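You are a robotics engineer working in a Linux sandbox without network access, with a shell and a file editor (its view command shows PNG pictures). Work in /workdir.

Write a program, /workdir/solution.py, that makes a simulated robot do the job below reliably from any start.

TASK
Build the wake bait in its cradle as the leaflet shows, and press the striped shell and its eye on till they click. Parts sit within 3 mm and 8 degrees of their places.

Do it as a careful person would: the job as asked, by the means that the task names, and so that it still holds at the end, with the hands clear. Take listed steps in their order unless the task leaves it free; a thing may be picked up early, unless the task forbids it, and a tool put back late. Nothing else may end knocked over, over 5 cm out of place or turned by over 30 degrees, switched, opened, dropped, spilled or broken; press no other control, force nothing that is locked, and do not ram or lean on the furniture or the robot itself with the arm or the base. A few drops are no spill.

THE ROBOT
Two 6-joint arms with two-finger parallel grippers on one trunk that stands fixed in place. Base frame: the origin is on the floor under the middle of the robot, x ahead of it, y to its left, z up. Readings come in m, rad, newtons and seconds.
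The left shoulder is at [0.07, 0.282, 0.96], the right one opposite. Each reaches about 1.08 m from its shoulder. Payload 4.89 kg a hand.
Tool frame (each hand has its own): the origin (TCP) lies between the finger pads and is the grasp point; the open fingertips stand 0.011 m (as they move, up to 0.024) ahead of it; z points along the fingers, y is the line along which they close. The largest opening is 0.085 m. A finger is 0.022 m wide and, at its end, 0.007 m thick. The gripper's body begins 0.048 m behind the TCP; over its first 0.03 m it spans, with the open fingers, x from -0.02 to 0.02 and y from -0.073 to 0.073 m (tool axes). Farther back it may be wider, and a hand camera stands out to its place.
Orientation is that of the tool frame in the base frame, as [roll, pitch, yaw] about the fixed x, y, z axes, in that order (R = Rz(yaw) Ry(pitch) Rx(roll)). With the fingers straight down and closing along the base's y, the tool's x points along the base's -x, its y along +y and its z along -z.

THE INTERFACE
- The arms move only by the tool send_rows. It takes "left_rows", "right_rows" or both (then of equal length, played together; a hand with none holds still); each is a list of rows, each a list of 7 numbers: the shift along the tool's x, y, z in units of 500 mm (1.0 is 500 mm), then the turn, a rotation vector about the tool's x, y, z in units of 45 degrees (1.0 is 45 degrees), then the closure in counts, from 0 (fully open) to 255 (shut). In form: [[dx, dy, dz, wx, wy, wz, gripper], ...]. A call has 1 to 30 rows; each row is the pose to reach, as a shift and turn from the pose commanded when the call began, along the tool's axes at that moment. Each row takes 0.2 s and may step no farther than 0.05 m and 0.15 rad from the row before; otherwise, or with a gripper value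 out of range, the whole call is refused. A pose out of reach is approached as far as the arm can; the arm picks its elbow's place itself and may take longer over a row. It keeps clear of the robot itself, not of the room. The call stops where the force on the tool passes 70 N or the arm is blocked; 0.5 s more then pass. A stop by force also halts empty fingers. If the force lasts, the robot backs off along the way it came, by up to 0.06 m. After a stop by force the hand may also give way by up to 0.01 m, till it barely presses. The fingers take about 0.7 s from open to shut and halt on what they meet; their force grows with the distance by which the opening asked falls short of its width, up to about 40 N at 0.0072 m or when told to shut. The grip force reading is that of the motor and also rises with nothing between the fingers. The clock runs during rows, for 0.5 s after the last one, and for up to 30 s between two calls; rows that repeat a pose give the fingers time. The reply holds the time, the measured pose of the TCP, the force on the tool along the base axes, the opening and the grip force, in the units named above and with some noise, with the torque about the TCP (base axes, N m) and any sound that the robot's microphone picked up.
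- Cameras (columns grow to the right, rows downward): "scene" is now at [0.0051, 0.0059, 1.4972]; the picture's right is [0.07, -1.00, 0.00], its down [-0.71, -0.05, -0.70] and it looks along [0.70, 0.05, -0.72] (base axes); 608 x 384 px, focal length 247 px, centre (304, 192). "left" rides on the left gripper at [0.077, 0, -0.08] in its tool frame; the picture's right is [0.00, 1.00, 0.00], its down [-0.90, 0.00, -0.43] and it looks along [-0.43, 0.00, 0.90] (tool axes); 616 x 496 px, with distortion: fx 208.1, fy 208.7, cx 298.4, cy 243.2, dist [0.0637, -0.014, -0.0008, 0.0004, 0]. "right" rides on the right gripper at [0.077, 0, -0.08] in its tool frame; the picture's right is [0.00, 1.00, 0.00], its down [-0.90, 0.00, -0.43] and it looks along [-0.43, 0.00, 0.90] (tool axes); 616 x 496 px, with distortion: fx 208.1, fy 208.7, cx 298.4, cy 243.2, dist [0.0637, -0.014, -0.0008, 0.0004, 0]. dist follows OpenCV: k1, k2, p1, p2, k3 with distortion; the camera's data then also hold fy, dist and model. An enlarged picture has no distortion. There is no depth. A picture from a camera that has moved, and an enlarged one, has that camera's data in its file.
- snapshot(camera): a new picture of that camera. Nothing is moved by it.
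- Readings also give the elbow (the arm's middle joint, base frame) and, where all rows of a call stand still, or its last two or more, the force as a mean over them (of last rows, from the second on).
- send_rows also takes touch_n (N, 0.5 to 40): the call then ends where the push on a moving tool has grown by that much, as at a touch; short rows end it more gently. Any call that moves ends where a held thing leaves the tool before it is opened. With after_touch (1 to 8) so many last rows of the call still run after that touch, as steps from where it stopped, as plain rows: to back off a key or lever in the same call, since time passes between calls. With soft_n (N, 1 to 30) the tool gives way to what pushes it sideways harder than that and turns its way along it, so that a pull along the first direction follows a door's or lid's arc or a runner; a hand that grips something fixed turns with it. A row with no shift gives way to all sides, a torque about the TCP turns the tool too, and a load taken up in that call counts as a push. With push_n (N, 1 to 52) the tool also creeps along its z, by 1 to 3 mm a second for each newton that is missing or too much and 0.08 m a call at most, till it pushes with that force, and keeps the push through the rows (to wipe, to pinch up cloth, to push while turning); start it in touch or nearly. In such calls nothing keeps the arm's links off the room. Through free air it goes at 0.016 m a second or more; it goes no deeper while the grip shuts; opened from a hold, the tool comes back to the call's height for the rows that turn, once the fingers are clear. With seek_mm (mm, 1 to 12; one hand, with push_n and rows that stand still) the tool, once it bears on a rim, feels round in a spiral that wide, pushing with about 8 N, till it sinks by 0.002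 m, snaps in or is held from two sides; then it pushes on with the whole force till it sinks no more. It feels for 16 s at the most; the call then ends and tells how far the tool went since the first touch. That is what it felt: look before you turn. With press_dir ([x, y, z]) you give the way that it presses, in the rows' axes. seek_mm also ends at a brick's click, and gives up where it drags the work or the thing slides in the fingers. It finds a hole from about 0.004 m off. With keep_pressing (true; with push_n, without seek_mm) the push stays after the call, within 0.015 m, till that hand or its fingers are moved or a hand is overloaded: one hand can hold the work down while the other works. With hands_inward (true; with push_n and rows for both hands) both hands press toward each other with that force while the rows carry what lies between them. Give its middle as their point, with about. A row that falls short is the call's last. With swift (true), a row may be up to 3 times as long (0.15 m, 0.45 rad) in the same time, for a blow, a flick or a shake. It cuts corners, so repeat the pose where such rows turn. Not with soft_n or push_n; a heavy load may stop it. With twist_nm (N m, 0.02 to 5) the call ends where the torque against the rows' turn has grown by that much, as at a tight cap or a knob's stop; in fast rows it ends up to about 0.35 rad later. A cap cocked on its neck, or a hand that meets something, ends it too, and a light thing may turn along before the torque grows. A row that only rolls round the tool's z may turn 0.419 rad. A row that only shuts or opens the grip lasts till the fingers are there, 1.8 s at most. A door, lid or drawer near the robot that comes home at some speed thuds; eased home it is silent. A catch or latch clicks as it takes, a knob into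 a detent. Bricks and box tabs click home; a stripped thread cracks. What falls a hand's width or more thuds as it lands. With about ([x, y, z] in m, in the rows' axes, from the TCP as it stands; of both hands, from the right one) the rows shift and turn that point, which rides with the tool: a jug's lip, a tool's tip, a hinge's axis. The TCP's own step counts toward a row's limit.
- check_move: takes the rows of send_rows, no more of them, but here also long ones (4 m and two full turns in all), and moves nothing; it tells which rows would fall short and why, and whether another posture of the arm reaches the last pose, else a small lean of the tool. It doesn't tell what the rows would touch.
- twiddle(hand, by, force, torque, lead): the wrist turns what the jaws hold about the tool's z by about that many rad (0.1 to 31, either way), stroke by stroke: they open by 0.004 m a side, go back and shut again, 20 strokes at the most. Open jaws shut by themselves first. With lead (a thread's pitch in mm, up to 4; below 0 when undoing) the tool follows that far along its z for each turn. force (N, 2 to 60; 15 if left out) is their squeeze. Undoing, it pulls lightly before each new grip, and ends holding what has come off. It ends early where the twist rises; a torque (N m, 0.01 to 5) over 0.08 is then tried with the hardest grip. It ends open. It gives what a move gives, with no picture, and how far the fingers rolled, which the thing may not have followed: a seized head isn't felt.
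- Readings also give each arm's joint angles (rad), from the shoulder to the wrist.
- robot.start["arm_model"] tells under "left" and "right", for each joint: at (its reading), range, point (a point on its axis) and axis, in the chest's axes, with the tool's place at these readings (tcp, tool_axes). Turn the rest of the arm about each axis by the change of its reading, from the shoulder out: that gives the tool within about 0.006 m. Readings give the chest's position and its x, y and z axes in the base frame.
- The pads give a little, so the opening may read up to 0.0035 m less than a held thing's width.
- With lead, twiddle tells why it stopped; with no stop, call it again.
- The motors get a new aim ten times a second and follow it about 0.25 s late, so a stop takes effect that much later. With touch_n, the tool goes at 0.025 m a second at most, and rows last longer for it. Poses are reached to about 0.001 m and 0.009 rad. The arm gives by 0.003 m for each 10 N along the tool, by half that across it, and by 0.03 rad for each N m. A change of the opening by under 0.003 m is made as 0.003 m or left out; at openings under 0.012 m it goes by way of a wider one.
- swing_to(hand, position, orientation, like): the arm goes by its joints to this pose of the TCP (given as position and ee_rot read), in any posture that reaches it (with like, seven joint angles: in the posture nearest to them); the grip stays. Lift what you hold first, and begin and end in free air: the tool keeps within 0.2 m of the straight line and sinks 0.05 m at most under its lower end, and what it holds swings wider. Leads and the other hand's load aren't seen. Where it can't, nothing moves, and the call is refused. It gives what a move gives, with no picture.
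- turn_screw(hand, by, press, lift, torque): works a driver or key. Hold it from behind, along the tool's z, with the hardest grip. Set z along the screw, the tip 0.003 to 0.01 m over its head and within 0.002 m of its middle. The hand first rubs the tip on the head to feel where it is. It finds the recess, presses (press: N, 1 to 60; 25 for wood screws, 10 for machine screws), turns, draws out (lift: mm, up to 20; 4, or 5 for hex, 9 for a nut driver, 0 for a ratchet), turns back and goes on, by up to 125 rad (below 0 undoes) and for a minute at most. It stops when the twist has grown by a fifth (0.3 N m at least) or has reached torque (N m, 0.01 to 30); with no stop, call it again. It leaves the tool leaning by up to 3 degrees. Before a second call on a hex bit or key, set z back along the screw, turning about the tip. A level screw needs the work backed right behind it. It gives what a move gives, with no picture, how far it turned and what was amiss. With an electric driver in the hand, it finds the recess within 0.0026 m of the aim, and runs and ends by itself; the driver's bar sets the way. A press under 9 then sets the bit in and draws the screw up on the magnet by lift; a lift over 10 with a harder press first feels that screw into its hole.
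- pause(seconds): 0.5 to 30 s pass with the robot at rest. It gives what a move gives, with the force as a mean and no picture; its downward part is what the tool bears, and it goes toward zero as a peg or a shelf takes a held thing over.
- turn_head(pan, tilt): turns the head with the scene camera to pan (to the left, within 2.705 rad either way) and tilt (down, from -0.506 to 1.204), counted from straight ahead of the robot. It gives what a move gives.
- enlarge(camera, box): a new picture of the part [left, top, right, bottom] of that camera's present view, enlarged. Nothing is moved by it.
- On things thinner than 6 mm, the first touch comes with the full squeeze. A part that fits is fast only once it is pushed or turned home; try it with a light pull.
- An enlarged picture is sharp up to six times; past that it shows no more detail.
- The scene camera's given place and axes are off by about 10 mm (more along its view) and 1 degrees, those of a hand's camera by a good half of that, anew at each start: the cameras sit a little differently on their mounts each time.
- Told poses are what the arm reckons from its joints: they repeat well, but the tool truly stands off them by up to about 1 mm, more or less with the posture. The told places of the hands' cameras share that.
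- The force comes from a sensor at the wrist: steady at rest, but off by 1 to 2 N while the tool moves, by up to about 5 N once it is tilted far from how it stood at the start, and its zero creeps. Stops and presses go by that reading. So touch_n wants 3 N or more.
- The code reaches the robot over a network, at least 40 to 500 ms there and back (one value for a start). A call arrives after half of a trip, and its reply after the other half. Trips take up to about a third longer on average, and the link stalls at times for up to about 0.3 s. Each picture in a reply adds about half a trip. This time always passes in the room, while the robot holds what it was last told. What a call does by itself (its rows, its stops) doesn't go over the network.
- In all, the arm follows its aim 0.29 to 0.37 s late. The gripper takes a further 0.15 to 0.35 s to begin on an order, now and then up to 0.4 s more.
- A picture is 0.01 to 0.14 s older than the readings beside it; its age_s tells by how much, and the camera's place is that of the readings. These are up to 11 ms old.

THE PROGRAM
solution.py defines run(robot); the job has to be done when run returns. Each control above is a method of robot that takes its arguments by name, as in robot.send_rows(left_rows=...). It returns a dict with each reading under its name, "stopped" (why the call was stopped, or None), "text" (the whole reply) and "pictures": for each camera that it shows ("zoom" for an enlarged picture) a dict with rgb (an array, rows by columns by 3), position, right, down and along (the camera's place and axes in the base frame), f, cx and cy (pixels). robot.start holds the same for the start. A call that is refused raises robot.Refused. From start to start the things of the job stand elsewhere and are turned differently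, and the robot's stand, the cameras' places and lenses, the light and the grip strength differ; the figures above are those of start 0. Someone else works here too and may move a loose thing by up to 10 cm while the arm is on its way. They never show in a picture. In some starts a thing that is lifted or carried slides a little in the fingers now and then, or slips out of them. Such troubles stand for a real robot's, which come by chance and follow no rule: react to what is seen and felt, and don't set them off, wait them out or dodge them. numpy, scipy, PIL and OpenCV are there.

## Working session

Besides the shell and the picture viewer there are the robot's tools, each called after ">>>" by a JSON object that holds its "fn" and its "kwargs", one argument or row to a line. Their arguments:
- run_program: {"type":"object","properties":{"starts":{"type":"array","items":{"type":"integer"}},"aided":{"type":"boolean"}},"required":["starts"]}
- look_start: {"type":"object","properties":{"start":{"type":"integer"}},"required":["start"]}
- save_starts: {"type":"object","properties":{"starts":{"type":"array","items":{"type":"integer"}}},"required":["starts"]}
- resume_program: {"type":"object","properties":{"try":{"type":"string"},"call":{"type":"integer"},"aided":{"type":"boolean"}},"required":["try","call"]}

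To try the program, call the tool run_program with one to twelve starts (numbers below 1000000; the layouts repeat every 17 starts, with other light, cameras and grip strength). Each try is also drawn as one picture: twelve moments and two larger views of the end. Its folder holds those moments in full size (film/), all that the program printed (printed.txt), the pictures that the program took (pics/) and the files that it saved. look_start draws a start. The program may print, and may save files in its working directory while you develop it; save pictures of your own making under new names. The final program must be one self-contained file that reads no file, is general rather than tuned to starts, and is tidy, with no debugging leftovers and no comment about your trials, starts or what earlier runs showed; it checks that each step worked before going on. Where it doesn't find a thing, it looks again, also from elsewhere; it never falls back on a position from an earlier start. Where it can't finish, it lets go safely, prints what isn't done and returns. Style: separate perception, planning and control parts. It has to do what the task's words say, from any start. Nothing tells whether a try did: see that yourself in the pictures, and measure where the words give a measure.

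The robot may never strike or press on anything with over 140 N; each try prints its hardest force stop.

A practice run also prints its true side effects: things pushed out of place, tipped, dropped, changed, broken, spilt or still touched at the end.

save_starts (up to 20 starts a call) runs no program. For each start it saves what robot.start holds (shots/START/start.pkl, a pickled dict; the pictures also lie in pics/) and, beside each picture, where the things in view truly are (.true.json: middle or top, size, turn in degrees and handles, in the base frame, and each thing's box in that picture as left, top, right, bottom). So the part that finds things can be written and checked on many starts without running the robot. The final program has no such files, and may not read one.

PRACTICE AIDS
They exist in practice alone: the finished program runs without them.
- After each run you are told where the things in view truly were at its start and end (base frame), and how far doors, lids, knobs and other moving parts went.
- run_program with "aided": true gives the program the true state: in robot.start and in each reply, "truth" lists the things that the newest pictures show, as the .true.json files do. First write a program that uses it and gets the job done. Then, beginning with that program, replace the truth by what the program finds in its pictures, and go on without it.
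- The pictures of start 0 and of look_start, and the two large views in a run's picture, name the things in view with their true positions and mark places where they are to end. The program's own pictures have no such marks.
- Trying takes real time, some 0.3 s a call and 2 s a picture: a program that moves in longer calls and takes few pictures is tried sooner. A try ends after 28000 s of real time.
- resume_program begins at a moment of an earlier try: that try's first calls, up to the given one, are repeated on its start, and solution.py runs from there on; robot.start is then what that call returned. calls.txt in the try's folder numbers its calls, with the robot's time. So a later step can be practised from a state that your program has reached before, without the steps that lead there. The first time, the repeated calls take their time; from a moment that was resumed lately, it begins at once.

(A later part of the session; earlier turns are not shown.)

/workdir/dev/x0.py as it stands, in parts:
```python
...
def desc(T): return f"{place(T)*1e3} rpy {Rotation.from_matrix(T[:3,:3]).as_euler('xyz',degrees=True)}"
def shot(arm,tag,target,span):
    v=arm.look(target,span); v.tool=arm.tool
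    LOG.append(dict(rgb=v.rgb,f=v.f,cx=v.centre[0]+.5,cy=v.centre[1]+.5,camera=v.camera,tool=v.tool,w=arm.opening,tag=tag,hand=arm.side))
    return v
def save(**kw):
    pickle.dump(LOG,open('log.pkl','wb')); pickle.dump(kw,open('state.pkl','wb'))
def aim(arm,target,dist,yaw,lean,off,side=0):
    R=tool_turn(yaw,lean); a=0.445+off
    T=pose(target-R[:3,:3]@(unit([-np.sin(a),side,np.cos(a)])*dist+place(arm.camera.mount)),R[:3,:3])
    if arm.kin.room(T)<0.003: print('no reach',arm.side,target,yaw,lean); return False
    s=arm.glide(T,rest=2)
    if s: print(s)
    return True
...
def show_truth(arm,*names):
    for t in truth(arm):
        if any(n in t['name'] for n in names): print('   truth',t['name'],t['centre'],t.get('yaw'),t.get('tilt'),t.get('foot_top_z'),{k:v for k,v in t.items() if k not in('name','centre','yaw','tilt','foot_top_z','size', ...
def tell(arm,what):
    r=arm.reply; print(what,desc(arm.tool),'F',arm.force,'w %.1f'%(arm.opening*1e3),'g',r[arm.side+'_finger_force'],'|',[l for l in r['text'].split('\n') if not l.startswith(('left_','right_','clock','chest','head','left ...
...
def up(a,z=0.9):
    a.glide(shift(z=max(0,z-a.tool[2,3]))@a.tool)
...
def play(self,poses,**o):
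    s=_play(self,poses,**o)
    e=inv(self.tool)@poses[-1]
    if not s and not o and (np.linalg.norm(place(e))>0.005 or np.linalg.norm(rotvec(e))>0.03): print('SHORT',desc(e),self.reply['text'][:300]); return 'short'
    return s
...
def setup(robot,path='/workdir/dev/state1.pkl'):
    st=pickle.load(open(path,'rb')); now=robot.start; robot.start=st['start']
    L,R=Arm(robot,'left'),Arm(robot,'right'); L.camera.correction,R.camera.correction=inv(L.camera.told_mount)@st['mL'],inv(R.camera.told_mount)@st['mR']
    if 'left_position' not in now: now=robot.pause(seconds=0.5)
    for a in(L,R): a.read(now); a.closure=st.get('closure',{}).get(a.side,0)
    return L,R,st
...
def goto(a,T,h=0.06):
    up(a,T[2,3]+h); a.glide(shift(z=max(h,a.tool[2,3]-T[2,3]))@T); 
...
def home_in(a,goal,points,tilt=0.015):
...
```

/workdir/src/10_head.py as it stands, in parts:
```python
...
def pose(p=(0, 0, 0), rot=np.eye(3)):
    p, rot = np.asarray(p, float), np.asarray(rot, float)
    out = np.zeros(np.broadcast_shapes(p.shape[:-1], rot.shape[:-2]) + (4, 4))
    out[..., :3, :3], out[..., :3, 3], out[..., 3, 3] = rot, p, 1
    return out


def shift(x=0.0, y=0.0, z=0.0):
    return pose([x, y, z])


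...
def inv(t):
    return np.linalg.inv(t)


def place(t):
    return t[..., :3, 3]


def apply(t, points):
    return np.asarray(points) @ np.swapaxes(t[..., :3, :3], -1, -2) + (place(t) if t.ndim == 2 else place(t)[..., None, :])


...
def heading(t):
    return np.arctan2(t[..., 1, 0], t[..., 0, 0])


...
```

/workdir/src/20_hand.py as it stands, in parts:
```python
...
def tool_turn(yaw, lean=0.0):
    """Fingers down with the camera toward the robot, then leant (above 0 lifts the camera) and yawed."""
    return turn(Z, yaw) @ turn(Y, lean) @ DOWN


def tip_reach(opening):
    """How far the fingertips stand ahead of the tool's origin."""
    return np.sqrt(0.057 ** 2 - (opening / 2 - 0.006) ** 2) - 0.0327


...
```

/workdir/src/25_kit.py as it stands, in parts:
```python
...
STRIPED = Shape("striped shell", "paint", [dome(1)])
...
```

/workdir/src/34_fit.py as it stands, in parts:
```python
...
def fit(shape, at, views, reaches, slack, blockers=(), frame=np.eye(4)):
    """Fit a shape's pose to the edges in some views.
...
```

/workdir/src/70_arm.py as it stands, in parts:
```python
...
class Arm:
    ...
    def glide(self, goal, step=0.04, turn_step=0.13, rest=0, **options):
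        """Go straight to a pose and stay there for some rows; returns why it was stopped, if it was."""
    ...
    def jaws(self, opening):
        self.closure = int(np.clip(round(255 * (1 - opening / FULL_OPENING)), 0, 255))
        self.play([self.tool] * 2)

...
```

```bash
cd /workdir; cat src/30_view.py src/32_maps.py src/34_fit.py
```

```text
# ======================================================================================
# Perception
# ======================================================================================

def camera_pose(picture):
    axes = np.transpose([picture["right"], picture["down"], picture["along"]])
    return pose(picture["position"], Rotation.from_matrix(axes).as_matrix())


class View:
    """A picture without distortion, with the pose of its camera."""

    def __init__(self, picture, correction=np.eye(4), blockers=()):
        self.rgb, self.f = picture["rgb"], picture["f"]
        self.centre = np.array([picture["cx"], picture["cy"]]) - 0.5
        self.told = camera_pose(picture)
        self.camera, self.blockers = self.told @ correction, list(blockers)
        self.maps = Maps(self.rgb)

    @property
    def origin(self):
        return place(self.camera)

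    def project(self, points):
        local = (points - self.origin) @ self.camera[:3, :3]
        return self.f * local[..., :2] / np.maximum(local[..., 2:], 1e-3) + self.centre

    def rays(self, pixels):
        flat = (np.asarray(pixels, float) - self.centre) / self.f
        return np.concatenate([flat, np.ones_like(flat[..., :1])], -1) @ self.camera[:3, :3].T

    def on_level(self, pixels, height):
        rays = self.rays(pixels)
        return self.origin + rays * (height - self.origin[2]) / np.minimum(rays[..., 2:], -1e-3)

    def pixel_size(self, point):
        return (point - self.origin) @ self.camera[:3, 2] / self.f

    def inside(self, pixels, border=2):
        return ((pixels >= border) & (pixels < np.array(self.rgb.shape[1::-1]) - 1 - border)).all(-1)


class HandCamera:
    """A hand's camera: its lens, its told mount, and the corrections found for it."""

    def __init__(self, picture, tool):
        self.lens = {key: picture[key] for key in ("f", "fy", "cx", "cy", "dist")}
        self.size = np.array(picture["rgb"].shape[1::-1])
        self.told_mount = inv(tool) @ camera_pose(picture)
        self.correction = np.eye(4)

    @property
    def mount(self):
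        return self.told_mount @ self.correction

    def frame(self, tool, target, span):
        """The box of the raw picture that shows the given width around a point."""
        local = apply(inv(tool @ self.mount), target)
        flat = local[:2] / local[2]
        square, lens = flat @ flat, self.lens
        bend = 1 + lens["dist"][0] * square + lens["dist"][1] * square ** 2
        middle = flat * bend * [lens["f"], lens["fy"]] + [lens["cx"], lens["cy"]]
        half = self.size / 2 * np.clip(span * lens["f"] / local[2] / self.size[0], 1 / 6.1, 0.9)
        middle = np.clip(middle, half, self.size - half)
        return [int(round(v)) for v in (*(middle - half), *(middle + half))]

    def view(self, picture, tool, opening):
        blockers = [(box(*bounds), tool) for bounds in hand_blocks(opening) if bounds[2][1] > -80]
        return View(picture, self.correction, blockers)


def ramp(value, zero, one):
    return np.clip((value - zero) / (one - zero), 0, 1)


# Membership in a colour class, from red over green (a), green over blue (b) and brightness, all logarithmic.
TINTS = {
    "blue": lambda a, b, light: ramp(a + b, -0.18, -0.3) * ramp(b, -0.06, -0.14),
    "red": lambda a, b, light: ramp(a - 0.5 * b, 0.3, 0.55) * ramp(b, 0.8, 0.5),
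    "brass": lambda a, b, light: ramp(b - 1.2 * a, 0.22, 0.42) * ramp(a, 0.04, 0.14) * ramp(a, 0.55, 0.4),
    "wood": lambda a, b, light: ramp(a, 0.12, 0.2) * ramp(a, 0.7, 0.5) * ramp(b, 0.18, 0.28) * ramp(b - 1.2 * a, 0.42, 0.22),
    "lime": lambda a, b, light: ramp(b - 1.5 * a, 0.1, 0.25) * ramp(a, -0.2, -0.1) * ramp(a, 0.2, 0.12) * ramp(b, 0.8, 0.6),
    "paint": lambda a, b, light: ramp(b, 0.45, 0.7),
    "white": lambda a, b, light: ramp(light, 0.25, 0.5) * ramp(np.hypot(a - 0.04, b - 0.1), 0.22, 0.14),
    "grey": lambda a, b, light: ramp(np.hypot(a - 0.02, b - 0.05), 0.33, 0.2),
}


class Maps:
    """Images derived from a picture, each worked out when first asked for."""

    def __init__(self, rgb):
        self.log = np.log(cv2.GaussianBlur(rgb.astype(np.float32), (0, 0), 0.8) + 10)
        self.soft = cv2.GaussianBlur(rgb.astype(np.float32), (0, 0), 0.8)
        self.known = {}

    def tint(self, name):
        if name not in self.known:
            red, green, blue = cv2.split(self.log)
            light = green - np.percentile(green[::4, ::4], 35)
            self.known[name] = TINTS[name](red - green, green - blue, light).astype(np.float32)
        return self.known[name]


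def sample(image, pixels):
    """Image values between the pixels."""
    flat = np.ascontiguousarray(pixels.reshape(-1, pixels.shape[-2], 2), np.float32)
    values = cv2.remap(image, flat, None, cv2.INTER_LINEAR, borderMode=cv2.BORDER_REPLICATE)
    return values.reshape(pixels.shape[:-1] + image.shape[2:])


@dataclass
class Marks:
    """Points on a thing's visible edges and lines in one view, with the picture's direction across each."""
    points: np.ndarray
    across: np.ndarray
    kind: np.ndarray


SILHOUETTE, RIM, LINE = range(3)


def marks(shape, at, view, step, blockers=()):
    viewpoint = apply(inv(at), view.origin)
    loops = [(solid.silhouette(viewpoint), SILHOUETTE, solid) for solid in shape.solids[:shape.outlined]]
    loops += [(loop, RIM, None) for loop, normal in shape.rims if unit(viewpoint - loop.mean(0)) @ normal > 0.15]
    loops += [(loop, LINE, None) for loop in shape.lines]
    pieces = []
    for loop, kind, owner in loops:
        points, along = trace(loop, step)
        seen = np.ones(len(points), bool)
        for solid in shape.solids:
            if solid is not owner:
                seen &= ~solid.hides(points, viewpoint, 0.2 * MM if kind == SILHOUETTE else -0.2 * MM)
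        pieces.append(np.c_[points, along, np.full(len(points), kind)][seen])
    table = np.vstack(pieces)
    points = apply(at, table[:, :3])
    pixels = view.project(points)
    along = unit(view.project(apply(at, table[:, :3] + 1e-4 * table[:, 3:6])) - pixels)
    seen = view.inside(pixels)
    for solid, where in (*view.blockers, *blockers):
        back = inv(where)
        seen &= ~solid.hides(apply(back, points), apply(back, view.origin), 0.6 * MM)
    return Marks(table[seen, :3], np.c_[-along[:, 1], along[:, 0]][seen], table[seen, 6].astype(int))


def probe(view, found, at, reach, tint=None):
    """Search across each mark for its edge or line: where that lies in the picture, and how sure it is (0 to 1)."""
    size = view.pixel_size(place(at))
    reach = max(reach / size, 1.5)
    pitch, width = max(0.5, reach / 16), max(0.9, 0.6 * MM / size)
    offsets = np.arange(-np.ceil((reach + 3 * width) / pitch), np.ceil((reach + 3 * width) / pitch) + 1) * pitch
    pixels = view.project(apply(at, found.points))
    comb = pixels[:, None] + offsets[:, None] * found.across[:, None]
    beside = found.across[:, None, ::-1] * [1.5, -1.5]
    profile = (sample(view.maps.soft, comb + beside) + sample(view.maps.soft, comb - beside)) / 2
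    level = 30 + ndimage.gaussian_filter1d(profile.mean(2), 3 / pitch, axis=1)
    slope = ndimage.gaussian_filter1d(profile, max(0.8 / pitch, 1), axis=1, order=1)
    response = np.linalg.norm(slope, axis=2) / min(pitch, 0.8) / level
    if tint:
        inner = sample(view.maps.tint(tint), comb - max(2.0, 0.5 * MM / size) * found.across[:, None])
        response *= np.where((found.kind == SILHOUETTE)[:, None], 0.1 + 0.9 * inner, 1)
    ridge = -ndimage.gaussian_filter1d(profile.mean(2), width / pitch, axis=1, order=2) * width / pitch ** 2 / level
    response = np.where((found.kind == LINE)[:, None], 2 * width * ridge.clip(0), response)
    peaks = (response >= np.roll(response, 1, 1)) & (response >= np.roll(response, -1, 1)) & (abs(offsets) <= reach)
    best = (np.sqrt(response) * peaks * np.exp(-0.5 * (offsets / reach) ** 2)).argmax(1).clip(1, len(offsets) - 2)
    rows = np.arange(len(best))
    before, peak, after = (response[rows, best + i] for i in (-1, 0, 1))
    offset = offsets[best] + pitch * np.clip(0.5 * (before - after) / np.minimum(before - 2 * peak + after, -1e-9), -1, 1)
    sure = ramp(peak, 0.012, 0.05) * peaks[rows, best]
    return pixels + offset[:, None] * found.across, sure


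@dataclass
class Fit:
    """A fitted pose, with the share of its marks that the pictures bear out."""
    pose: np.ndarray
    support: float


def fit(shape, at, views, reaches, slack, blockers=(), frame=np.eye(4)):
    """Fit a shape's pose to the edges in some views.

    The search narrows through the reaches (mm). Slack tells how far the guess may be off,
    along (mm) and about (degrees) the axes of the frame.
    """
    guess, axes = at, np.kron(np.eye(2), frame[:3, :3].T)
    stiffness = axes.T @ np.diag(1 / np.r_[np.array(slack[:3]) * MM, np.radians(slack[3:])] ** 2) @ axes
    step = float(np.clip(np.ptp(shape.solids[0].points) / 70, 0.7 * MM, 1.6 * MM))
    support = 0.0
    for reach in np.array(reaches) * MM:
        clues = []
        for view in views:
            found = marks(shape, at, view, step, blockers)
            if len(found.points) >= 10:
                clues.append((view, found, *probe(view, found, at, reach, shape.tint)))
        if not clues:
            return Fit(at, 0.0)
        for narrowing in (1, 0.7, 0.5, 0.3):
            matrix = stiffness.copy()
            pull = stiffness @ np.r_[place(guess) - place(at), rotvec(guess @ inv(at))]
            votes = []
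            for view, found, edges, sure in clues:
                points, size = apply(at, found.points), view.pixel_size(place(at))
                miss = ((edges - view.project(points)) * found.across).sum(1) * size
                rate = np.stack([((view.project(points + 1e-5 * axis) - view.project(points)) * found.across).sum(1)
                                 for axis in (X, Y, Z)], 1) * size / 1e-5
                rate = np.c_[rate, np.cross(points - place(at), rate)]
                scale = max(reach * narrowing / 2, 0.6 * size, 0.08 * MM)
                weight = sure / (1 + (miss / scale) ** 2) ** 2 / (3 * scale) ** 2
                matrix += rate.T @ (rate * weight[:, None])
                pull += rate.T @ (miss * weight)
                votes.append(sure * (abs(miss) < max(1.2 * size, 0.3 * MM)))
            at = nudged(at, np.linalg.solve(matrix, pull))
        support = float(np.concatenate(votes).mean())
    return Fit(at, support)


def lying_guesses(shape, view, height, length, width):
    """Poses for a long flat thing of about this size (m), from the patches of its colour in a view."""
    mask = (view.maps.tint(shape.tint) > 0.5).astype(np.uint8)
    size = view.pixel_size(view.on_level(np.array(view.rgb.shape[1::-1]) / 2, height))
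    mask = cv2.morphologyEx(mask, cv2.MORPH_CLOSE, np.ones((int(4 * MM / size) + 2,) * 2, np.uint8))
    guesses = []
    for contour in cv2.findContours(mask, cv2.RETR_EXTERNAL, cv2.CHAIN_APPROX_NONE)[0]:
        if len(contour) < 30:
            continue
        ground = view.on_level(contour[:, 0], height)[:, :2].astype(np.float32)
        middle, sides, angle = cv2.minAreaRect(ground * 1000)
        error = abs(np.log(max(sides) * MM / length + 1e-9)) + abs(np.log(min(sides) * MM / width + 1e-9))
        if error < 0.6:
            yaw = np.radians(angle) + (np.pi / 2 if sides[1] > sides[0] else 0)
            guesses.append((error, shift(middle[0] * MM, middle[1] * MM, height) @ turn(Z, yaw)))
    return [at @ turn(Z, flip) for _, at in sorted(guesses, key=lambda g: g[0])[:3] for flip in (0, np.pi)]


def calibrate(camera, views, poses, height):
    """Correct a camera's mount so that its views agree on the cradle, whose plate was felt at the given height.

    Returns the cradle's pose and the scatter that is left.
    """
    clues = []
    for view, at in zip(views, poses):
        found = marks(CRADLE, at, view, 2 * MM)
        edges, sure = probe(view, found, at, 0.8 * MM)
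        clues.append((view, found.points[sure > 0.5], found.across[sure > 0.5], edges[sure > 0.5]))

    def misses(change):
        at, out = nudged(poses[0], change[6:]), []
        for view, points, across, edges in clues:
            view.camera = view.told @ nudged(np.eye(4), change[:6])
            out.append(((view.project(apply(at, points)) - edges) * across).sum(1) * view.pixel_size(place(at)) / MM)
        return np.concatenate(out + [change[:6] * 10, np.tile([*(100 * at[2, :2]), (at[2, 3] - height) / MM], 200)])

    result = least_squares(misses, np.zeros(12), loss="soft_l1", f_scale=0.15, x_scale=1e-3)
    scatter = np.percentile(abs(misses(result.x)), 90) * MM
    camera.correction = nudged(np.eye(4), result.x[:6])
    return nudged(poses[0], result.x[6:]), scatter
```

```bash
cd /workdir; cat src/50_kin.py src/70_arm.py dev/x0.py dev/build.py
```

```text
# ======================================================================================
# Planning
# ======================================================================================

class Kinematics:
    """Closed-form joint angles of one arm in its elbow-up posture."""

    def __init__(self, model, chest):
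        moving = [0, 1, 3, 4, 5, 6]
        points, axes = np.array(model["point"])[moving] + chest, unit(np.array(model["axis"])[moving])
        tcp, ahead = np.array(model["tcp"]) + chest, np.array(model["tool_axes"][2])
        self.limits = np.array(model["range"])[moving]
        self.base = points[0]
        self.upper, self.fore = (np.linalg.norm(np.cross(points[i + 1] - points[i], axes[1])) for i in (1, 2))
        self.link = abs((points[5] - points[4]) @ axes[4])
        self.hand = (tcp - points[4]) @ ahead
        self.offset = (tcp - self.hand * ahead - self.base) @ axes[1]
        self.mirror = np.sign(axes[0][2])

    def solve(self, tool):
        """For tool poses: the room left to the limits (m), the shoulder's pan, the hand's roll, and the wrist's joints."""
        ahead = tool[..., :3, 2]
        wrist = place(tool) - self.hand * ahead
        v = wrist - self.base
        pan = np.arctan2(v[..., 1], v[..., 0]) - np.arcsin(np.clip(self.offset / np.hypot(v[..., 0], v[..., 1]), -1, 1))
        forward = np.stack([np.cos(pan), np.sin(pan), 0 * pan], -1)
        side = np.cross(Z, forward)
        link = unit(np.cross(ahead, side))
        inner = wrist - self.link * link
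        out, up = ((inner - self.base) * forward).sum(-1), (inner - self.base)[..., 2]
        span = np.hypot(out, up)
        roll = np.arctan2(-(tool[..., :3, 0] * np.cross(link, ahead)).sum(-1), -(tool[..., :3, 0] * link).sum(-1))
        room = np.minimum.reduce([self.upper + self.fore - span, span - 0.25,
                                  0.1 * (self.limits[5, 1] - abs(roll)),
                                  0.1 * (0.93 - abs((ahead * side).sum(-1)))])
        outer = inner - self.offset * side
        joints = np.stack([wrist, inner, outer, outer + 0.2 * (self.base + 0.1 * Z - outer)], -2)
        return room, pan, roll, joints

    def room(self, tool):
        return self.solve(tool)[0]

    def split(self, tool):
        """A tool pose as its lean (a rotation vector) and its yaw, unwound the way the wrist has to turn."""
        lean = swing(-Z, tool[..., :3, 2])
        _, pan, roll, _ = self.solve(tool)
        near = pan + roll
        return rotvec(lean), near + wrap(heading(inv(lean) @ tool @ DOWN) - near)

    def between(self, start, goal, step, turn_step):
        """Poses on the way from start to goal, the goal included."""
        (lean0, yaw0), (lean1, yaw1) = self.split(start), self.split(goal)
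        travel = place(goal) - place(start)
        angle = np.linalg.norm(lean1 - lean0) + abs(yaw1 - yaw0)
        count = max(1, int(np.ceil(max(np.linalg.norm(travel) / step, angle / turn_step))))
        s = np.arange(1, count + 1) / count
        rot = turn(lean0 + s[:, None] * (lean1 - lean0)) @ tool_turn(yaw0 + s * (yaw1 - yaw0))
        return pose(place(start) + s[:, None] * travel, rot[:, :3, :3])


# ======================================================================================
# Control
# ======================================================================================

class Arm:
    """One arm with its gripper and camera."""

    def __init__(self, robot, side):
        self.robot, self.side = robot, side
        start = robot.start
        model, chest = start["arm_model"][side], np.array(start["chest position"])
        self.kin = Kinematics(model, chest)
        self.camera = HandCamera(start["pictures"][side], pose(model["tcp"] + chest, np.transpose(model["tool_axes"])))
        self.closure = 0
        self.read(start)

    def read(self, reply):
        get = lambda name: reply[f"{self.side}_{name}"]
        self.tool = pose(get("position"), Rotation.from_euler("xyz", get("ee_rot")).as_matrix())
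        self.opening = get("gripper_width")
        self.force = np.array(reply.get(f"{self.side}_mean force", get("ft_force")))
        self.reply = reply
        return reply

    def play(self, poses, **options):
        """Send tool poses as rows; returns why the call was stopped, if it was."""
        steps = inv(self.tool) @ np.asarray(poses)
        rows = np.c_[place(steps) / 0.5, rotvec(steps) / (np.pi / 4), np.full(len(steps), self.closure)]
        return self.read(self.robot.send_rows(**{f"{self.side}_rows": rows.tolist()}, **options))["stopped"]

    def glide(self, goal, step=0.04, turn_step=0.13, rest=0, **options):
        """Go straight to a pose and stay there for some rows; returns why it was stopped, if it was."""
        poses = [*self.kin.between(self.tool, goal, step, turn_step), *[goal] * rest]
        for i in range(0, len(poses), 20):
            stopped = self.play(poses[i:i + 20], **options)
            if stopped:
                return stopped
        return None

    def jaws(self, opening):
        self.closure = int(np.clip(round(255 * (1 - opening / FULL_OPENING)), 0, 255))
        self.play([self.tool] * 2)

    def look(self, target, span):
        """A picture of the given width (m) around a point."""
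        frame = self.camera.frame(self.tool, target, span)
        return self.camera.view(self.robot.enlarge(camera=self.side, box=frame)["pictures"]["zoom"], self.tool, self.opening)


import pickle,base64,zlib
np.set_printoptions(precision=2,suppress=True,linewidth=170)
LOG=[]
def desc(T): return f"{place(T)*1e3} rpy {Rotation.from_matrix(T[:3,:3]).as_euler('xyz',degrees=True)}"
def shot(arm,tag,target,span):
    v=arm.look(target,span); v.tool=arm.tool
    LOG.append(dict(rgb=v.rgb,f=v.f,cx=v.centre[0]+.5,cy=v.centre[1]+.5,camera=v.camera,tool=v.tool,w=arm.opening,tag=tag,hand=arm.side))
    return v
def save(**kw):
    pickle.dump(LOG,open('log.pkl','wb')); pickle.dump(kw,open('state.pkl','wb'))
def aim(arm,target,dist,yaw,lean,off,side=0):
    R=tool_turn(yaw,lean); a=0.445+off
    T=pose(target-R[:3,:3]@(unit([-np.sin(a),side,np.cos(a)])*dist+place(arm.camera.mount)),R[:3,:3])
    if arm.kin.room(T)<0.003: print('no reach',arm.side,target,yaw,lean); return False
    s=arm.glide(T,rest=2)
    if s: print(s)
    return True
def truth(arm):
    r=arm.robot.snapshot(camera=arm.side)
    return r.get('truth')
def show_truth(arm,*names):
    for t in truth(arm):
        if any(n in t['name'] for n in names): print('   truth',t['name'],t['centre'],t.get('yaw'),t.get('tilt'),t.get('foot_top_z'),{k:v for k,v in t.items() if k not in('name','centre','yaw','tilt','foot_top_z','size','box')})
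def tell(arm,what):
    r=arm.reply; print(what,desc(arm.tool),'F',arm.force,'w %.1f'%(arm.opening*1e3),'g',r[arm.side+'_finger_force'],'|',[l for l in r['text'].split('\n') if not l.startswith(('left_','right_','clock','chest','head','left joints','right joints'))][:4],[k for k in r if 'sound' in k])
def park(a): a.glide(pose([0.42,0.45*(1 if a.side=='left' else -1),1.08])@DOWN)
def up(a,z=0.9):
    a.glide(shift(z=max(0,z-a.tool[2,3]))@a.tool)
def cal(a,C):
    s=1 if a.side=='left' else -1; V=[];P=[]
    for dist,yaw,lean,off in ((0.26,0,-0.1,-0.05),(0.2,0,-0.45,0.05),(0.24,s*1.4,-0.4,0.0),(0.22,s*1.4,0.0,-0.4),(0.22,s*2.6,0.15,-0.1),(0.24,-s*1.3,0.1,-0.1)):
        if aim(a,place(C),dist,yaw,lean,off):
            v=shot(a,'cradle',place(C),0.27); f=fit(CRADLE,C,[v],(12,6,3,1.5,0.8),(20,20,20,3,3,10)); V.append(v);P.append(f.pose); print(desc(f.pose),f.support)
    C,sc=calibrate(a.camera,V,P); print('cal',desc(C),sc,desc(inv(a.camera.told_mount)@a.camera.mount))
    return C
_play=Arm.play
def play(self,poses,**o):
    s=_play(self,poses,**o)
    e=inv(self.tool)@poses[-1]
    if not s and not o and (np.linalg.norm(place(e))>0.005 or np.linalg.norm(rotvec(e))>0.03): print('SHORT',desc(e),self.reply['text'][:300]); return 'short'
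    return s
Arm.play=play
def setup(robot,path='/workdir/dev/state1.pkl'):
    st=pickle.load(open(path,'rb')); now=robot.start; robot.start=st['start']
    L,R=Arm(robot,'left'),Arm(robot,'right'); L.camera.correction,R.camera.correction=inv(L.camera.told_mount)@st['mL'],inv(R.camera.told_mount)@st['mR']
    if 'left_position' not in now: now=robot.pause(seconds=0.5)
    for a in(L,R): a.read(now); a.closure=st.get('closure',{}).get(a.side,0)
    return L,R,st
def locate(a,shape,g,views,span,slack=(5,5,5,5,5,5),reaches=(4,2,1,0.6)):
    V=[shot(a,shape.name,place(g),span) for v in views if aim(a,place(g),*v)]
    f=fit(shape,g,V,reaches,slack); print('locate',shape.name,desc(f.pose),'%.2f'%f.support); return f.pose
def held(a,shape,g,span,slack=(2,1,2,2,4,2)):
    a.play([a.tool]*2); v=shot(a,'held '+shape.name,place(a.tool@g),span)
    f=fit(shape,v.tool@g,[v],(2,1,0.6),slack,frame=a.tool); h=inv(v.tool)@f.pose; print('held',shape.name,desc(h),'| was',desc(g),'%.2f'%f.support); return h
def goto(a,T,h=0.06):
    up(a,T[2,3]+h); a.glide(shift(z=max(h,a.tool[2,3]-T[2,3]))@T); 
def settle(a,T,n=3):
    for i in range(n):
        e=inv(T)@a.tool
        if np.linalg.norm(place(e))<0.0002 and np.linalg.norm(rotvec(e))<0.004: break
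        a.glide(T,rest=1)
    print('   settle',i,desc(inv(T)@a.tool))
def shell_now(a,S,at,others=()):
    v=shot(a,'shell',apply(S,at),0.11)
    f=fit(POCKETED,S,[v],(2,1,0.6),(2,2,1,2,1,1),others,frame=S); print('shell',desc(inv(S)@f.pose),'%.2f'%f.support); return f.pose
def insert(a,shape,P,grip,seat,S,width,yaws,wide=10,span=0.06,depth=-0.003,off=(0,0)):
    T=pose(place(P))@shift(z=grip+tip_reach(width))@tool_turn(yaws)
    a.jaws(width+wide*MM); goto(a,T); a.glide(shift(z=0.025)@T,step=0.02,rest=1); settle(a,shift(z=0.025)@T)
    v=shot(a,'last',place(P),0.06); f=fit(shape,P,[v],(2,1,0.6),(2,2,.3,.3,.3,5)); print('last look',desc(inv(P)@f.pose),f.support)
    a.glide(T,step=0.008,rest=2); tell(a,'at grasp'); a.jaws(width-0.005); tell(a,'shut')
    h=inv(a.tool)@P; a.glide(shift(z=0.04)@a.tool,step=0.02); h=held(a,shape,h,span)
    if seat is None: return h
    if shape in(SLUG,BALL):
        g=S@seat; g=pose(place(g),(S@turn(Z,np.pi/2 if shape is BALL else 0)@turn(Z,np.pi)@DOWN@h)[:3,:3]); seat=inv(S)@g
    T=S@seat@inv(h); goto(a,T); a.glide(shift(z=0.014)@T,rest=2); h=held(a,shape,h,span)
    S=shell_now(a,S,place(seat),[(shape.solids[0],a.tool@h)])
    T=shift(*off)@S@seat@inv(h); a.glide(shift(z=0.011)@T,step=0.005,rest=1); settle(a,shift(z=0.011)@T); f0=a.force
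    a.glide(shift(z=depth)@T,step=0.001,touch_n=4); tell(a,'touch'); print(desc(inv(S@seat)@a.tool@h),a.force-f0)
    a.jaws(width+0.004); up(a,0.87)
    S=shell_now(a,S,place(seat),[(shape.solids[0],S@seat)])
    v=shot(a,'placed',place(S@seat),0.06); f=fit(shape,S@seat,[v],(2,1,0.6),(.3,.3,3,1,1,5),frame=S); print('placed',desc(inv(S@seat)@f.pose),f.support)
    return S
def hanger_at(a,c,yaw,views):
    V=[shot(a,'hanger',c,0.08) for v in views if aim(a,c,*v)]
    F=[fit(HANGER,pose(c)@turn(Z,np.radians(yaw+k))@shift(-0.012),V,(3,1.5,0.8,0.5),(3,3,2,2,2,5)) for k in(0,180)]
    print([(desc(f.pose),f.support) for f in F]); return max(F,key=lambda f:f.support).pose
def home_in(a,goal,points,tilt=0.015):
    steps=np.array(list(itertools.product(range(-2,3),repeat=3)))
    def cost(T): return (((apply(T,points)-apply(goal,points))[...,:2]**2).sum(-1)).mean(-1)+(tilt*np.linalg.norm(rotvec(T@inv(goal)),axis=-1))**2
    for i in range(4):
        q=np.radians(0.5); rot=(turn((np.round(rotvec(goal@inv(a.tool))/q)+steps)*q)@a.tool)[:,:3,:3]
        want=apply(goal,points).mean(0)-rot@points.mean(0)
        T=pose(place(a.tool)+np.round((want-place(a.tool))/MM)*MM,rot); c=cost(T)
        if np.sqrt(cost(a.tool))<np.sqrt(c.min())+0.1*MM and abs(a.tool[2,3]-goal[2,3])<0.8*MM: break
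        a.play([T[c.argmin()]]*2)
    print('   home',i,(apply(a.tool,points)-apply(goal,points)).ravel()*1e3,np.degrees(rotvec(a.tool@inv(goal))))
import sys,glob
src=''.join(open(f).read() for f in sorted(glob.glob('/workdir/src/*.py')))
extra=''.join('\n\n'+open(f).read() for f in sys.argv[1:])
open('/workdir/solution.py','w').write(src.rstrip('\n')+'\n'+extra)
```

```bash
cd /workdir; cat dev/x9.py dev/x8.py dev/off.py dev/show.py dev/truths.py; tail -5 runs/017_start1/calls.txt; tail -30 runs/017_start1/printed.txt; ls runs
```

```text
def run(robot):
    L,R,st=setup(robot,'/workdir/runs/015_start1/state.pkl'); S=st['S']; a=R; a.closure=255
    h=pose([9.6e-3,.18e-3,28.45e-3],Rotation.from_euler('xyz',[179.4,-.11,90.02],degrees=True).as_matrix())
    h=held(a,LIP,h,0.08,(2,1,2,1,3,1)); S=shell_now(a,S,np.array([-0.05,0,0]))
    G=pose(apply(S,[-0.063,-0.015,0]))@turn(Z,heading(S))@shift(y=-0.0165); T=G@inv(h); pts=apply(h,np.array([[0,0.008,-0.0075],[0,0.024,-0.0075]]))
    a.glide(shift(z=0.009)@T,step=0.005); home_in(a,shift(z=0.009)@T,pts); f0=a.force
    a.glide(shift(z=-0.009)@a.tool,step=0.001,touch_n=4); tell(a,'touch'); print(desc(inv(G)@a.tool@h),a.force-f0)
    a.jaws(0.012); up(a,0.87); show_truth(a,'lip','pocketed'); a.jaws(0.085)
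    P=locate(a,LIP,G,[(0.17,-1.57,-0.4,0.1),(0.18,0,-0.1,-0.1)],0.08,(3,3,3,10,3,3),(3,1.5,0.8,0.5)); print('lip in shell',desc(inv(S)@P))
    P=locate(a,STRIPED,st['P'],[(0.2,0,-0.1,-0.3),(0.2,0,-0.55,0.2)],0.22,(5,5,2,1,1,3))
    T=pose(apply(P,[-0.01,0,0])*[1,1,0]+[0,0,0.7485+0.001+tip_reach(0.053)])@tool_turn(heading(P))
    a.jaws(0.066); goto(a,T); a.glide(T,step=0.01,rest=2); tell(a,'at grasp'); a.jaws(0.043); tell(a,'shut')
    h=inv(a.tool)@P; a.glide(shift(z=0.06)@a.tool,step=0.01); tell(a,'lifted'); h=held(a,STRIPED,h,0.14)
    T=S@inv(h); goto(a,T,0.05); a.glide(shift(z=0.025)@T,rest=2); h=held(a,STRIPED,h,0.14); shot(a,'over',apply(S,[-0.06,0,0]),0.12)
    S=shell_now(a,S,np.array([-0.07,0,0]),[(STRIPED.solids[0],a.tool@h)])
    st['S']=S; st['h']=h; st['closure']={x.side:x.closure for x in(L,R)}; save(**st)
def run(robot):
    L,R,st=setup(robot,'/workdir/runs/015_start1/state.pkl'); S=st['S']; a=R; a.closure=255
    h=pose([9.6e-3,.18e-3,28.45e-3],Rotation.from_euler('xyz',[179.4,-.11,90.02],degrees=True).as_matrix())
    for dx,dy in((0,-1.5),(0.6,-1.5),(-0.6,-1.5),(0,0)):
        S=shell_now(a,S,np.array([-0.05,0,0]))
        G=pose(apply(S,[-0.063,-0.015,0]))@turn(Z,heading(S))@shift(y=-0.0165); T=G@shift(dx*MM,dy*MM)@inv(h); pts=apply(h,np.array([[0,0.008,-0.0075],[0,0.024,-0.0075]]))
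        a.glide(shift(z=0.009)@T,step=0.005); home_in(a,shift(z=0.009)@T,pts); f0=a.force
        for i in range(9):
            a.play([shift(z=-0.001)@a.tool]*2); print(place(inv(G)@a.tool@h)*1e3,(a.force-f0).round(1),end=' | ')
            if (a.force-f0)[2]>9: break
        print(); shot(a,'low',apply(G,[0,0.015,0]),0.06)
        a.glide(shift(z=0.014)@T,step=0.003,rest=2); h=held(a,LIP,h,0.08,(2,1,2,1,3,1))
    save(**st)
import glob,pickle,sys,time
exec(''.join(open(f).read() for f in sorted(glob.glob('/workdir/src/*.py'))))
sys.path.insert(0,'/workdir/dev')
from show import montage,bright
np.set_printoptions(precision=3,suppress=True,linewidth=170)
def cams(start):
    d=pickle.load(open(f'/workdir/shots/{start%17}/start.pkl','rb')); c=np.array(d['chest position'])
    return {h:HandCamera(d['pictures'][h],pose(d['arm_model'][h]['tcp']+c,np.transpose(d['arm_model'][h]['tool_axes']))) for h in('left','right')}
def overlay(view,items,crop=None,sc=1,step=1e-3):
    im=cv2.resize(bright(view.rgb),None,fx=sc,fy=sc,interpolation=cv2.INTER_CUBIC)
    for shape,at in items:
        m=marks(shape,at,view,step)
        for u,k in zip(view.project(apply(at,m.points)),m.kind): cv2.circle(im,tuple(((u+.5)*sc*16-8).astype(int)),12,[(0,255,255),(255,0,255),(0,255,0)][k],-1,cv2.LINE_AA,4)
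    if crop is not None:
        c,h=crop; u=(view.project(c)*sc).astype(int); im=cv2.getRectSubPix(im,(h,h),(float(u[0]),float(u[1])))
    return im
def desc(T): return f"{place(T)*1e3} rpy {Rotation.from_matrix(T[:3,:3]).as_euler('xyz',degrees=True)}"

def loadlog(run):
    L=pickle.load(open(f'/workdir/runs/{run}/log.pkl','rb')); V=[]
    for l in L:
        c=l['camera']; v=View(dict(l,position=c[:3,3],right=c[:3,0],down=c[:3,1],along=c[:3,2]),np.eye(4),[(box(*b),l['tool']) for b in hand_blocks(l['w']) if b[2][1]>-80]); v.tool=l['tool']; v.tag=l['tag']; v.hand=l['hand']; v.w=l['w']; V.append(v)
    return V
import pickle,sys,cv2,numpy as np
def montage(ims,cols,sc,out='/tmp/m.png'):
    ims=[cv2.resize(i,None,fx=sc,fy=sc,interpolation=cv2.INTER_CUBIC if sc>1 else cv2.INTER_AREA) for i in ims]
    h=max(i.shape[0] for i in ims); w=max(i.shape[1] for i in ims); rows=(len(ims)+cols-1)//cols
    M=np.zeros((rows*h,cols*w,3),np.uint8)
    for k,i in enumerate(ims): M[k//cols*h:k//cols*h+i.shape[0],k%cols*w:k%cols*w+i.shape[1]]=i
    cv2.imwrite(out,M[...,::-1])
def bright(im,g=0.75): return (255*(im/255.)**g).astype(np.uint8)
if __name__=='__main__':
    L=pickle.load(open(sys.argv[1],'rb')); tags=sys.argv[4:]; ims=[]
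    for i,l in enumerate(L):
        if l['tag'] in tags or str(i) in tags:
            im=bright(l['rgb']).copy(); cv2.putText(im,str(i),(5,25),0,0.8,(255,255,0),2); ims.append(im)
    montage(ims,int(sys.argv[2]),float(sys.argv[3]))
import json,glob,pickle
for s in range(17):
    th={}
    for c in ('scene','right','left'):
        d=json.load(open(f'shots/{s}/pics/000_{c}.true.json'))
        for t in d['things']:
            th[(t['name'],tuple(t['centre']))]=t
    d=pickle.load(open(f'shots/{s}/start.pkl','rb'))
    print('==',s,d['left_position'],d['right_position'],d['chest position'],d['head pan, tilt'])
    for k in sorted(th):
        t=th[k]
        print('   ',t['name'],t['centre'],t.get('size'),t.get('yaw'),t.get('tilt'),t.get('foot_top_z'))
451 671.5 s send_rows
452 672.7 s send_rows
453 673.0 s enlarge
454 673.5 s enlarge
455 674.0 s enlarge
held lip [10.45 -0.87 28.3 ] rpy [179.64  -0.12  90.1 ] | was [ 9.6   0.18 28.45] rpy [179.4   -0.11  90.02] 0.92
shell [ 0.08 -0.33  0.1 ] rpy [ 0.09  0.02 -0.02] 0.83
   home 3 [-0.47  0.04  0.13 -0.46 -0.12  0.28] [-0.08 -0.55 -0.56]
touch [692.8  87.  810.2] rpy [179.79  -0.92   0.29] F [ 1.3 -0.1  0.1] w 3.2 g 35.5 | ["stopped in row 10 (right hand): the force on the tool changed by as much as was asked; the commanded pose now lies on the row's line, as far along as the tool got"] []
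[-0.13 -0.44  1.15] rpy [ 0.55 -0.08 -0.56] [0.2 0.1 0.4]
   truth pocketed lure shell [0.736, 0.025, 0.774] -89.0 2 [0.764, 0.783] {}
   truth diving lip [0.703, 0.088, 0.782] -89.0 1 [0.765, 0.8] {}
locate lip [703.64  87.48 781.02] rpy [ -0.86  -0.52 -89.57] 0.85
lip in shell [-62.79 -31.99   0.37] rpy [-1.77 -0.57 -0.31]
locate striped shell [891.89 -84.77 747.3 ] rpy [ -0.13  -0.02 -92.42] 0.64
at grasp [891.9 -74.5 770.1] rpy [179.79   0.17  87.89] F [ 0.67 -0.14 -0.3 ] w 66.4 g 0.0 | [] []
shut [891.9 -74.5 770.2] rpy [179.74   0.17  87.89] F [ 0.56 -0.13 -0.12] w 52.0 g 40.2 | [] []
lifted [892.7 -74.6 829.5] rpy [179.79   0.17  87.89] F [ 0.6 -0.2 -1.5] w 52.0 g 39.6 | [] []
held striped shell [-9.49  0.41 22.81] rpy [ 179.75    0.58 -179.73] | was [-10.2    0.26  22.93] rpy [ 179.61   -0.15 -179.69] 0.47
held striped shell [-8.98  0.61 23.1 ] rpy [ 179.88    0.71 -179.81] | was [-9.49  0.41 22.81] rpy [ 179.75    0.58 -179.73] 0.43
shell [ 0. -0.  0.] rpy [-0.  0.  0.] 0.00
002_start0
003_start0
004_start1
005_start1
006_start0
006_start15
006_start3
006_start5
006_start6
006_start8
007_start1
008_start1
009_start1
010_start1
011_start1
012_start1
013_start1
014_start1
014_start2
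015_start1
016_start1
017_start1
```

View /workdir/start0/pics/000_scene.png

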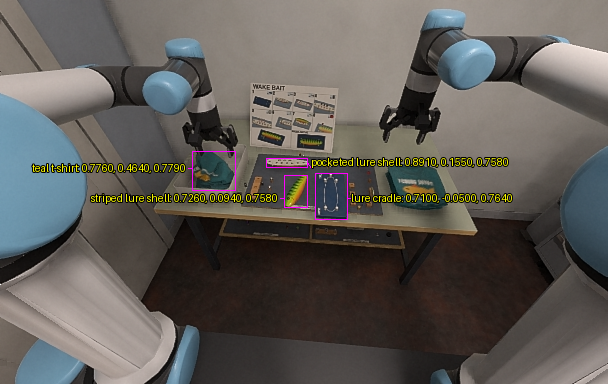

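```bash
cd /workdir; cat > dev/x10.py <<'EOF'
def run(robot):
    L,R,st=setup(robot,'/workdir/runs/017_start1/state.pkl'); S=st['S']; a=R; h=st['h']
    a.play([a.tool]*2); v=shot(a,'held',apply(a.tool@h,[-0.06,0,0]),0.12)
    import dataclasses
    f=fit(dataclasses.replace(STRIPED,tint=None),a.tool@h,[v],(2,1,0.6),(2,1,2,2,4,2),frame=a.tool); h=inv(a.tool)@f.pose; print('held',desc(h),f.support)
    T=S@inv(h); pts=apply(h,np.array([[-0.08,0,0],[0.07,0,0]]))
    a.glide(shift(z=0.014)@T,step=0.005); home_in(a,shift(z=0.014)@T,pts); f0=a.force
    for i in range(18):
        a.play([shift(z=-0.001)@a.tool]*2); print(place(inv(S)@a.tool@h)*1e3,(a.force-f0).round(1),end=' | ')
        if (a.force-f0)[2]>6: break
    print(); shot(a,'low',apply(S,[-0.06,0,0]),0.12); show_truth(a,'shell')
    a.jaws(0.066); up(a,0.87); show_truth(a,'shell','lip')
    for vw in ((0.2,-1.57,-0.5,0.1),(0.2,0,-0.6,0.1)):
        aim(a,place(S),*vw); shot(a,'on',place(S),0.22)
    a.jaws(0); T=pose(apply(S,[-0.01,0,0.0175+0.012+tip_reach(0)]))@tool_turn(heading(S)); goto(a,T); a.glide(T,step=0.01,rest=2); f0=a.force
    a.glide(shift(z=-0.016)@a.tool,step=0.001,touch_n=4); tell(a,'touch'); print(place(inv(S)@a.tool@shift(z=tip_reach(0)))*1e3)
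    for n in (10,15,20,25,30,40,50):
        a.play([a.tool]*6,push_n=n); tell(a,'push %d'%n); print(place(inv(S)@a.tool@shift(z=tip_reach(0)))*1e3); show_truth(a,'striped')
        if 'click' in a.reply['text']: print(a.reply['text']); print(a.reply.keys()); break
    up(a,0.87); a.jaws(0.085); show_truth(a,'shell','lip','eye')
    for vw in ((0.2,-1.57,-0.5,0.1),(0.2,0,-0.6,0.1)):
        aim(a,place(S),*vw); shot(a,'on',place(S),0.22)
    st['S']=S; st['h']=h; st['closure']={x.side:x.closure for x in(L,R)}; save(**st)
EOF
python3 dev/build.py dev/x0.py dev/x10.py
```

```text
(no output)
```

>>> {"fn": "resume_program", "kwargs": {
  "try": "017_start1",
  "call": 455,
  "aided": true
}}

```text
start 1: the program ran to its end; ended at 749 s after 52 calls; force stops 0; side effects: none; picture: runs/018_start1/film.png
truly, at the start (base frame, m): lure cradle middle [0.736, 0.025, 0.764], turned -90.0 degrees; pocketed lure shell middle [0.891, 0.155, 0.758], turned -88.0 degrees; ballast slug middle [0.682, 0.314, 0.749], turned 82.0 degrees; rattle ball middle [0.671, 0.205, 0.767], turned -90.0 degrees; ballast slug middle [0.645, -0.021, 0.758], turned 158.0 degrees; rattle ball middle [0.721, 0.205, 0.767], turned -90.0 degrees; ballast slug middle [0.669, 0.239, 0.758], turned -146.0 degrees; rattle ball middle [0.771, 0.205, 0.767], turned -90.0 degrees; hook hanger middle [0.885, -0.222, 0.758], turned 86.0 degrees; hook hanger middle [0.819, -0.038, 0.758], turned 95.0 degrees; hook hanger middle [0.832, 0.052, 0.758], turned 130.0 degrees; hook hanger middle [0.635, -0.213, 0.758], turned 25.0 degrees; diving lip middle [0.73, -0.22, 0.768], turned -90.0 degrees; striped lure shell middle [0.891, -0.085, 0.758], turned -92.0 degrees; lure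 eye middle [0.778, -0.183, 0.756], turned 37.0 degrees; teal t-shirt middle [0.776, 0.464, 0.779], its own corners (two of the hem, then the upper outer ends) [[0.771, 0.383, 0.746], [0.753, 0.459, 0.745], [0.874, 0.48, 0.745], [0.703, 0.403, 0.747]], the middle of its top edge [0.829, 0.555, 0.746], 17% lying open
truly, at the end (base frame, m): lure cradle middle [0.736, 0.025, 0.764], turned -90.0 degrees; pocketed lure shell middle [0.737, 0.025, 0.774], turned -90.0 degrees; ballast slug middle [0.729, -0.002, 0.782], turned 80.0 degrees; ballast slug middle [0.728, 0.022, 0.782], turned -146.0 degrees; hook hanger middle [0.721, -0.027, 0.782], turned 177.0 degrees; hook hanger middle [0.716, 0.07, 0.782], turned -178.0 degrees; hook hanger middle [0.736, 0.115, 0.782], turned 92.0 degrees; hook hanger middle [0.737, -0.065, 0.782], turned -90.0 degrees; diving lip middle [0.704, 0.088, 0.782], turned -90.0 degrees; striped lure shell middle [0.736, 0.025, 0.791], turned -90.0 degrees; lure eye middle [0.778, -0.183, 0.756], turned 37.0 degrees; wake bait kit board middle [0.796, 0.025, 0.752], turned -90.0 degrees; folded teal t-shirt middle [0.782, -0.402, 0.792], turned -90.0 degrees
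, 0.782] -90.0 1 [0.765, 0.8] {}
   truth striped lure shell [0.736, 0.024, 0.793] -89.0 2 [0.783, 0.802] {}
no reach right [0.74 0.03 0.78] -1.57 -0.5
touch [735.5  36.  824.4] rpy [179.68  -0.11  90.99] F [ 0.6 -0.3  0. ] w 0.0 g 32.6 | ["stopped in row 15 (right hand): the force on the tool changed by as much as was asked; the commanded pose now lies on the row's line, as far along as the tool got"] []
[-10.96  -0.37  19.3 ]
push 10 [736.   36.3 824.2] rpy [179.39  -0.11  90.99] F [ 0.75 -0.47  9.38] w 0.0 g 31.0 | [] []
[-11.25   0.25  19.1 ]
   truth striped lure shell [0.736, 0.025, 0.792] -89.0 1 [0.783, 0.802] {}
push 15 [736.4  36.3 824.1] rpy [179.39   0.    90.99] F [ 0.02  0.5  14.15] w 0.0 g 30.3 | [] []
[-11.2    0.65  18.99]
   truth striped lure shell [0.737, 0.025, 0.792] -89.0 1 [0.783, 0.801] {}
push 20 [736.6  36.2 824. ] rpy [179.34  -0.11  90.99] F [-0.31  1.1  19.06] w 0.0 g 31.0 | [] []
[-11.14   0.87  18.89]
   truth striped lure shell [0.737, 0.025, 0.792] -89.0 1 [0.783, 0.801] {}
push 25 [736.9  36.3 824. ] rpy [179.34  -0.11  90.99] F [-1.07  0.02 24.36] w 0.0 g 30.7 | [] []
[-11.24   1.17  18.88]
   truth striped lure shell [0.737, 0.025, 0.792] -89.0 0 [0.783, 0.801] {}
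push 30 [737.   36.4 823. ] rpy [179.39  -0.11  90.81] F [-2.06 -0.03 28.51] w 0.0 g 32.2 | ['heard: snap'] []
[-11.34   1.24  17.88]
   truth striped lure shell [0.737, 0.025, 0.791] -89.0 0 [0.782, 0.8] {}
push 40 [737.2  36.5 823. ] rpy [179.34  -0.11  90.7 ] F [-3.53 -1.31 38.63] w 0.0 g 32.2 | [] []
[-11.43   1.46  17.88]
   truth striped lure shell [0.737, 0.025, 0.791] -90.0 0 [0.782, 0.8] {}
push 50 [737.3  36.6 822.9] rpy [179.22   0.    90.7 ] F [-4.49 -2.54 48.34] w 0.0 g 32.2 | [] []
[-11.49   1.61  17.77]
   truth striped lure shell [0.737, 0.025, 0.791] -90.0 0 [0.782, 0.8] {}
SHORT [  1.23   1.46 -27.8 ] rpy [-0.69 -0.11  0.17] clock: 740.7
left_position: [0.4204, 0.4499, 1.0806]
left_ee_rot: [3.14, -0.003, 3.138]
left_ft_force: [-0.6, 0.6, -1.8]
left_ft_torque: [-0.09, -0.11, -0.01]
left_gripper_width: 0.0176
left_finger_force: 0.1
left_joint angles: [-0.461, -0.372, 0.0, 2.026, 1.655, 1.574, -0.464]
left_elbow: [-0.0751,
   truth pocketed lure shell [0.737, 0.025, 0.774] -90.0 2 [0.764, 0.783] {}
   truth diving lip [0.704, 0.088, 0.782] -90.0 1 [0.765, 0.8] {}
   truth striped lure shell [0.736, 0.025, 0.791] -90.0 2 [0.782, 0.801] {}
   truth lure eye [0.778, -0.183, 0.756] 37.0 0 [0.749, 0.762] {}
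no reach right [0.74 0.03 0.78] -1.57 -0.5
```

```bash
cd /workdir; head -c 2600 runs/018_start1/printed.txt; python3 dev/show.py runs/018_start1/log.pkl 2 1 held low on
```

```text
held [-9.96  0.38 22.94] rpy [ 179.68   -0.19 -179.81] 0.9560771629489117
   home 0 [ 0.61 -0.   -0.17 -0.   -0.01 -0.26] [ 0.03  0.17 -0.23]
[ 0.1   0.68 12.47] [ 0.  -0.3  0.4] | [ 0.1   0.78 12.57] [-0.3 -0.1  0.5] | [ 0.1   0.66 11.17] [ 0.1 -0.5 -0.1] | [0.2  0.54 9.98] [ 0.  -0.6  0.1] | [0.01 0.62 8.87] [-0.6  0.   0.6] | [0.21 0.5  7.78] [-0.2 -0.4  0.5] | [0.31 0.48 6.58] [-0.4 -0.5  0. ] | [0.21 0.49 6.68] [-0.1 -0.5 -0.2] | [0.31 0.46 4.98] [-0.1 -0.4  0.3] | [0.51 0.54 3.97] [ 0.  -1.   0.1] | [0.11 0.63 2.87] [-0.4 -0.4 -0.4] | [0.21 0.41 1.88] [-0.2 -0.1 -0.5] | [0.51 0.49 1.07] [-0.3 -0.4  0.6] | [0.53 0.49 0.98] [-0.6 -0.5  2.9] | [0.53 0.54 0.99] [-0.7 -0.9  5. ] | [0.44 0.64 0.98] [-1.1 -1.   6.7] | 
   truth pocketed lure shell [0.737, 0.025, 0.774] -89.0 1 [0.765, 0.783] {}
   truth striped lure shell [0.737, 0.025, 0.792] -89.0 1 [0.783, 0.802] {}
   truth pocketed lure shell [0.736, 0.025, 0.774] -89.0 2 [0.764, 0.783] {}
   truth diving lip [0.704, 0.087, 0.782] -90.0 1 [0.765, 0.8] {}
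   truth striped lure shell [0.736, 0.024, 0.793] -89.0 2 [0.783, 0.802] {}
no reach right [0.74 0.03 0.78] -1.57 -0.5
touch [735.5  36.  824.4] rpy [179.68  -0.11  90.99] F [ 0.6 -0.3  0. ] w 0.0 g 32.6 | ["stopped in row 15 (right hand): the force on the tool changed by as much as was asked; the commanded pose now lies on the row's line, as far along as the tool got"] []
[-10.96  -0.37  19.3 ]
push 10 [736.   36.3 824.2] rpy [179.39  -0.11  90.99] F [ 0.75 -0.47  9.38] w 0.0 g 31.0 | [] []
[-11.25   0.25  19.1 ]
   truth striped lure shell [0.736, 0.025, 0.792] -89.0 1 [0.783, 0.802] {}
push 15 [736.4  36.3 824.1] rpy [179.39   0.    90.99] F [ 0.02  0.5  14.15] w 0.0 g 30.3 | [] []
[-11.2    0.65  18.99]
   truth striped lure shell [0.737, 0.025, 0.792] -89.0 1 [0.783, 0.801] {}
push 20 [736.6  36.2 824. ] rpy [179.34  -0.11  90.99] F [-0.31  1.1  19.06] w 0.0 g 31.0 | [] []
[-11.14   0.87  18.89]
   truth striped lure shell [0.737, 0.025, 0.792] -89.0 1 [0.783, 0.801] {}
push 25 [736.9  36.3 824. ] rpy [179.34  -0.11  90.99] F [-1.07  0.02 24.36] w 0.0 g 30.7 | [] []
[-11.24   1.17  18.88]
   truth striped lure shell [0.737, 0.025, 0.792] -89.0 0 [0.783, 0.801] {}
push 30 [737.   36.4 823. ] rpy [179.39  -0.11  90.81] F [-2.06 -0.03 28.51] w 0.0 g 32.2 | ['heard: snap'] []
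[-11.34   1.24  17.88]
   truth striped lure shell [0.737, 0.025, 0.791] -89.0 0 [0.782, 0.8] {}
push 40 [737.2  36.5 823. ] rpy [179.34  -0.11  90.7 ] F [-3.53 -1.31 38.63] w 0.0 g 32.2 | [] []
[-11.43   1.46  17.88]
   truth striped lure shell [0.737, 0.025, 0.791] -90.0 0 [0
```

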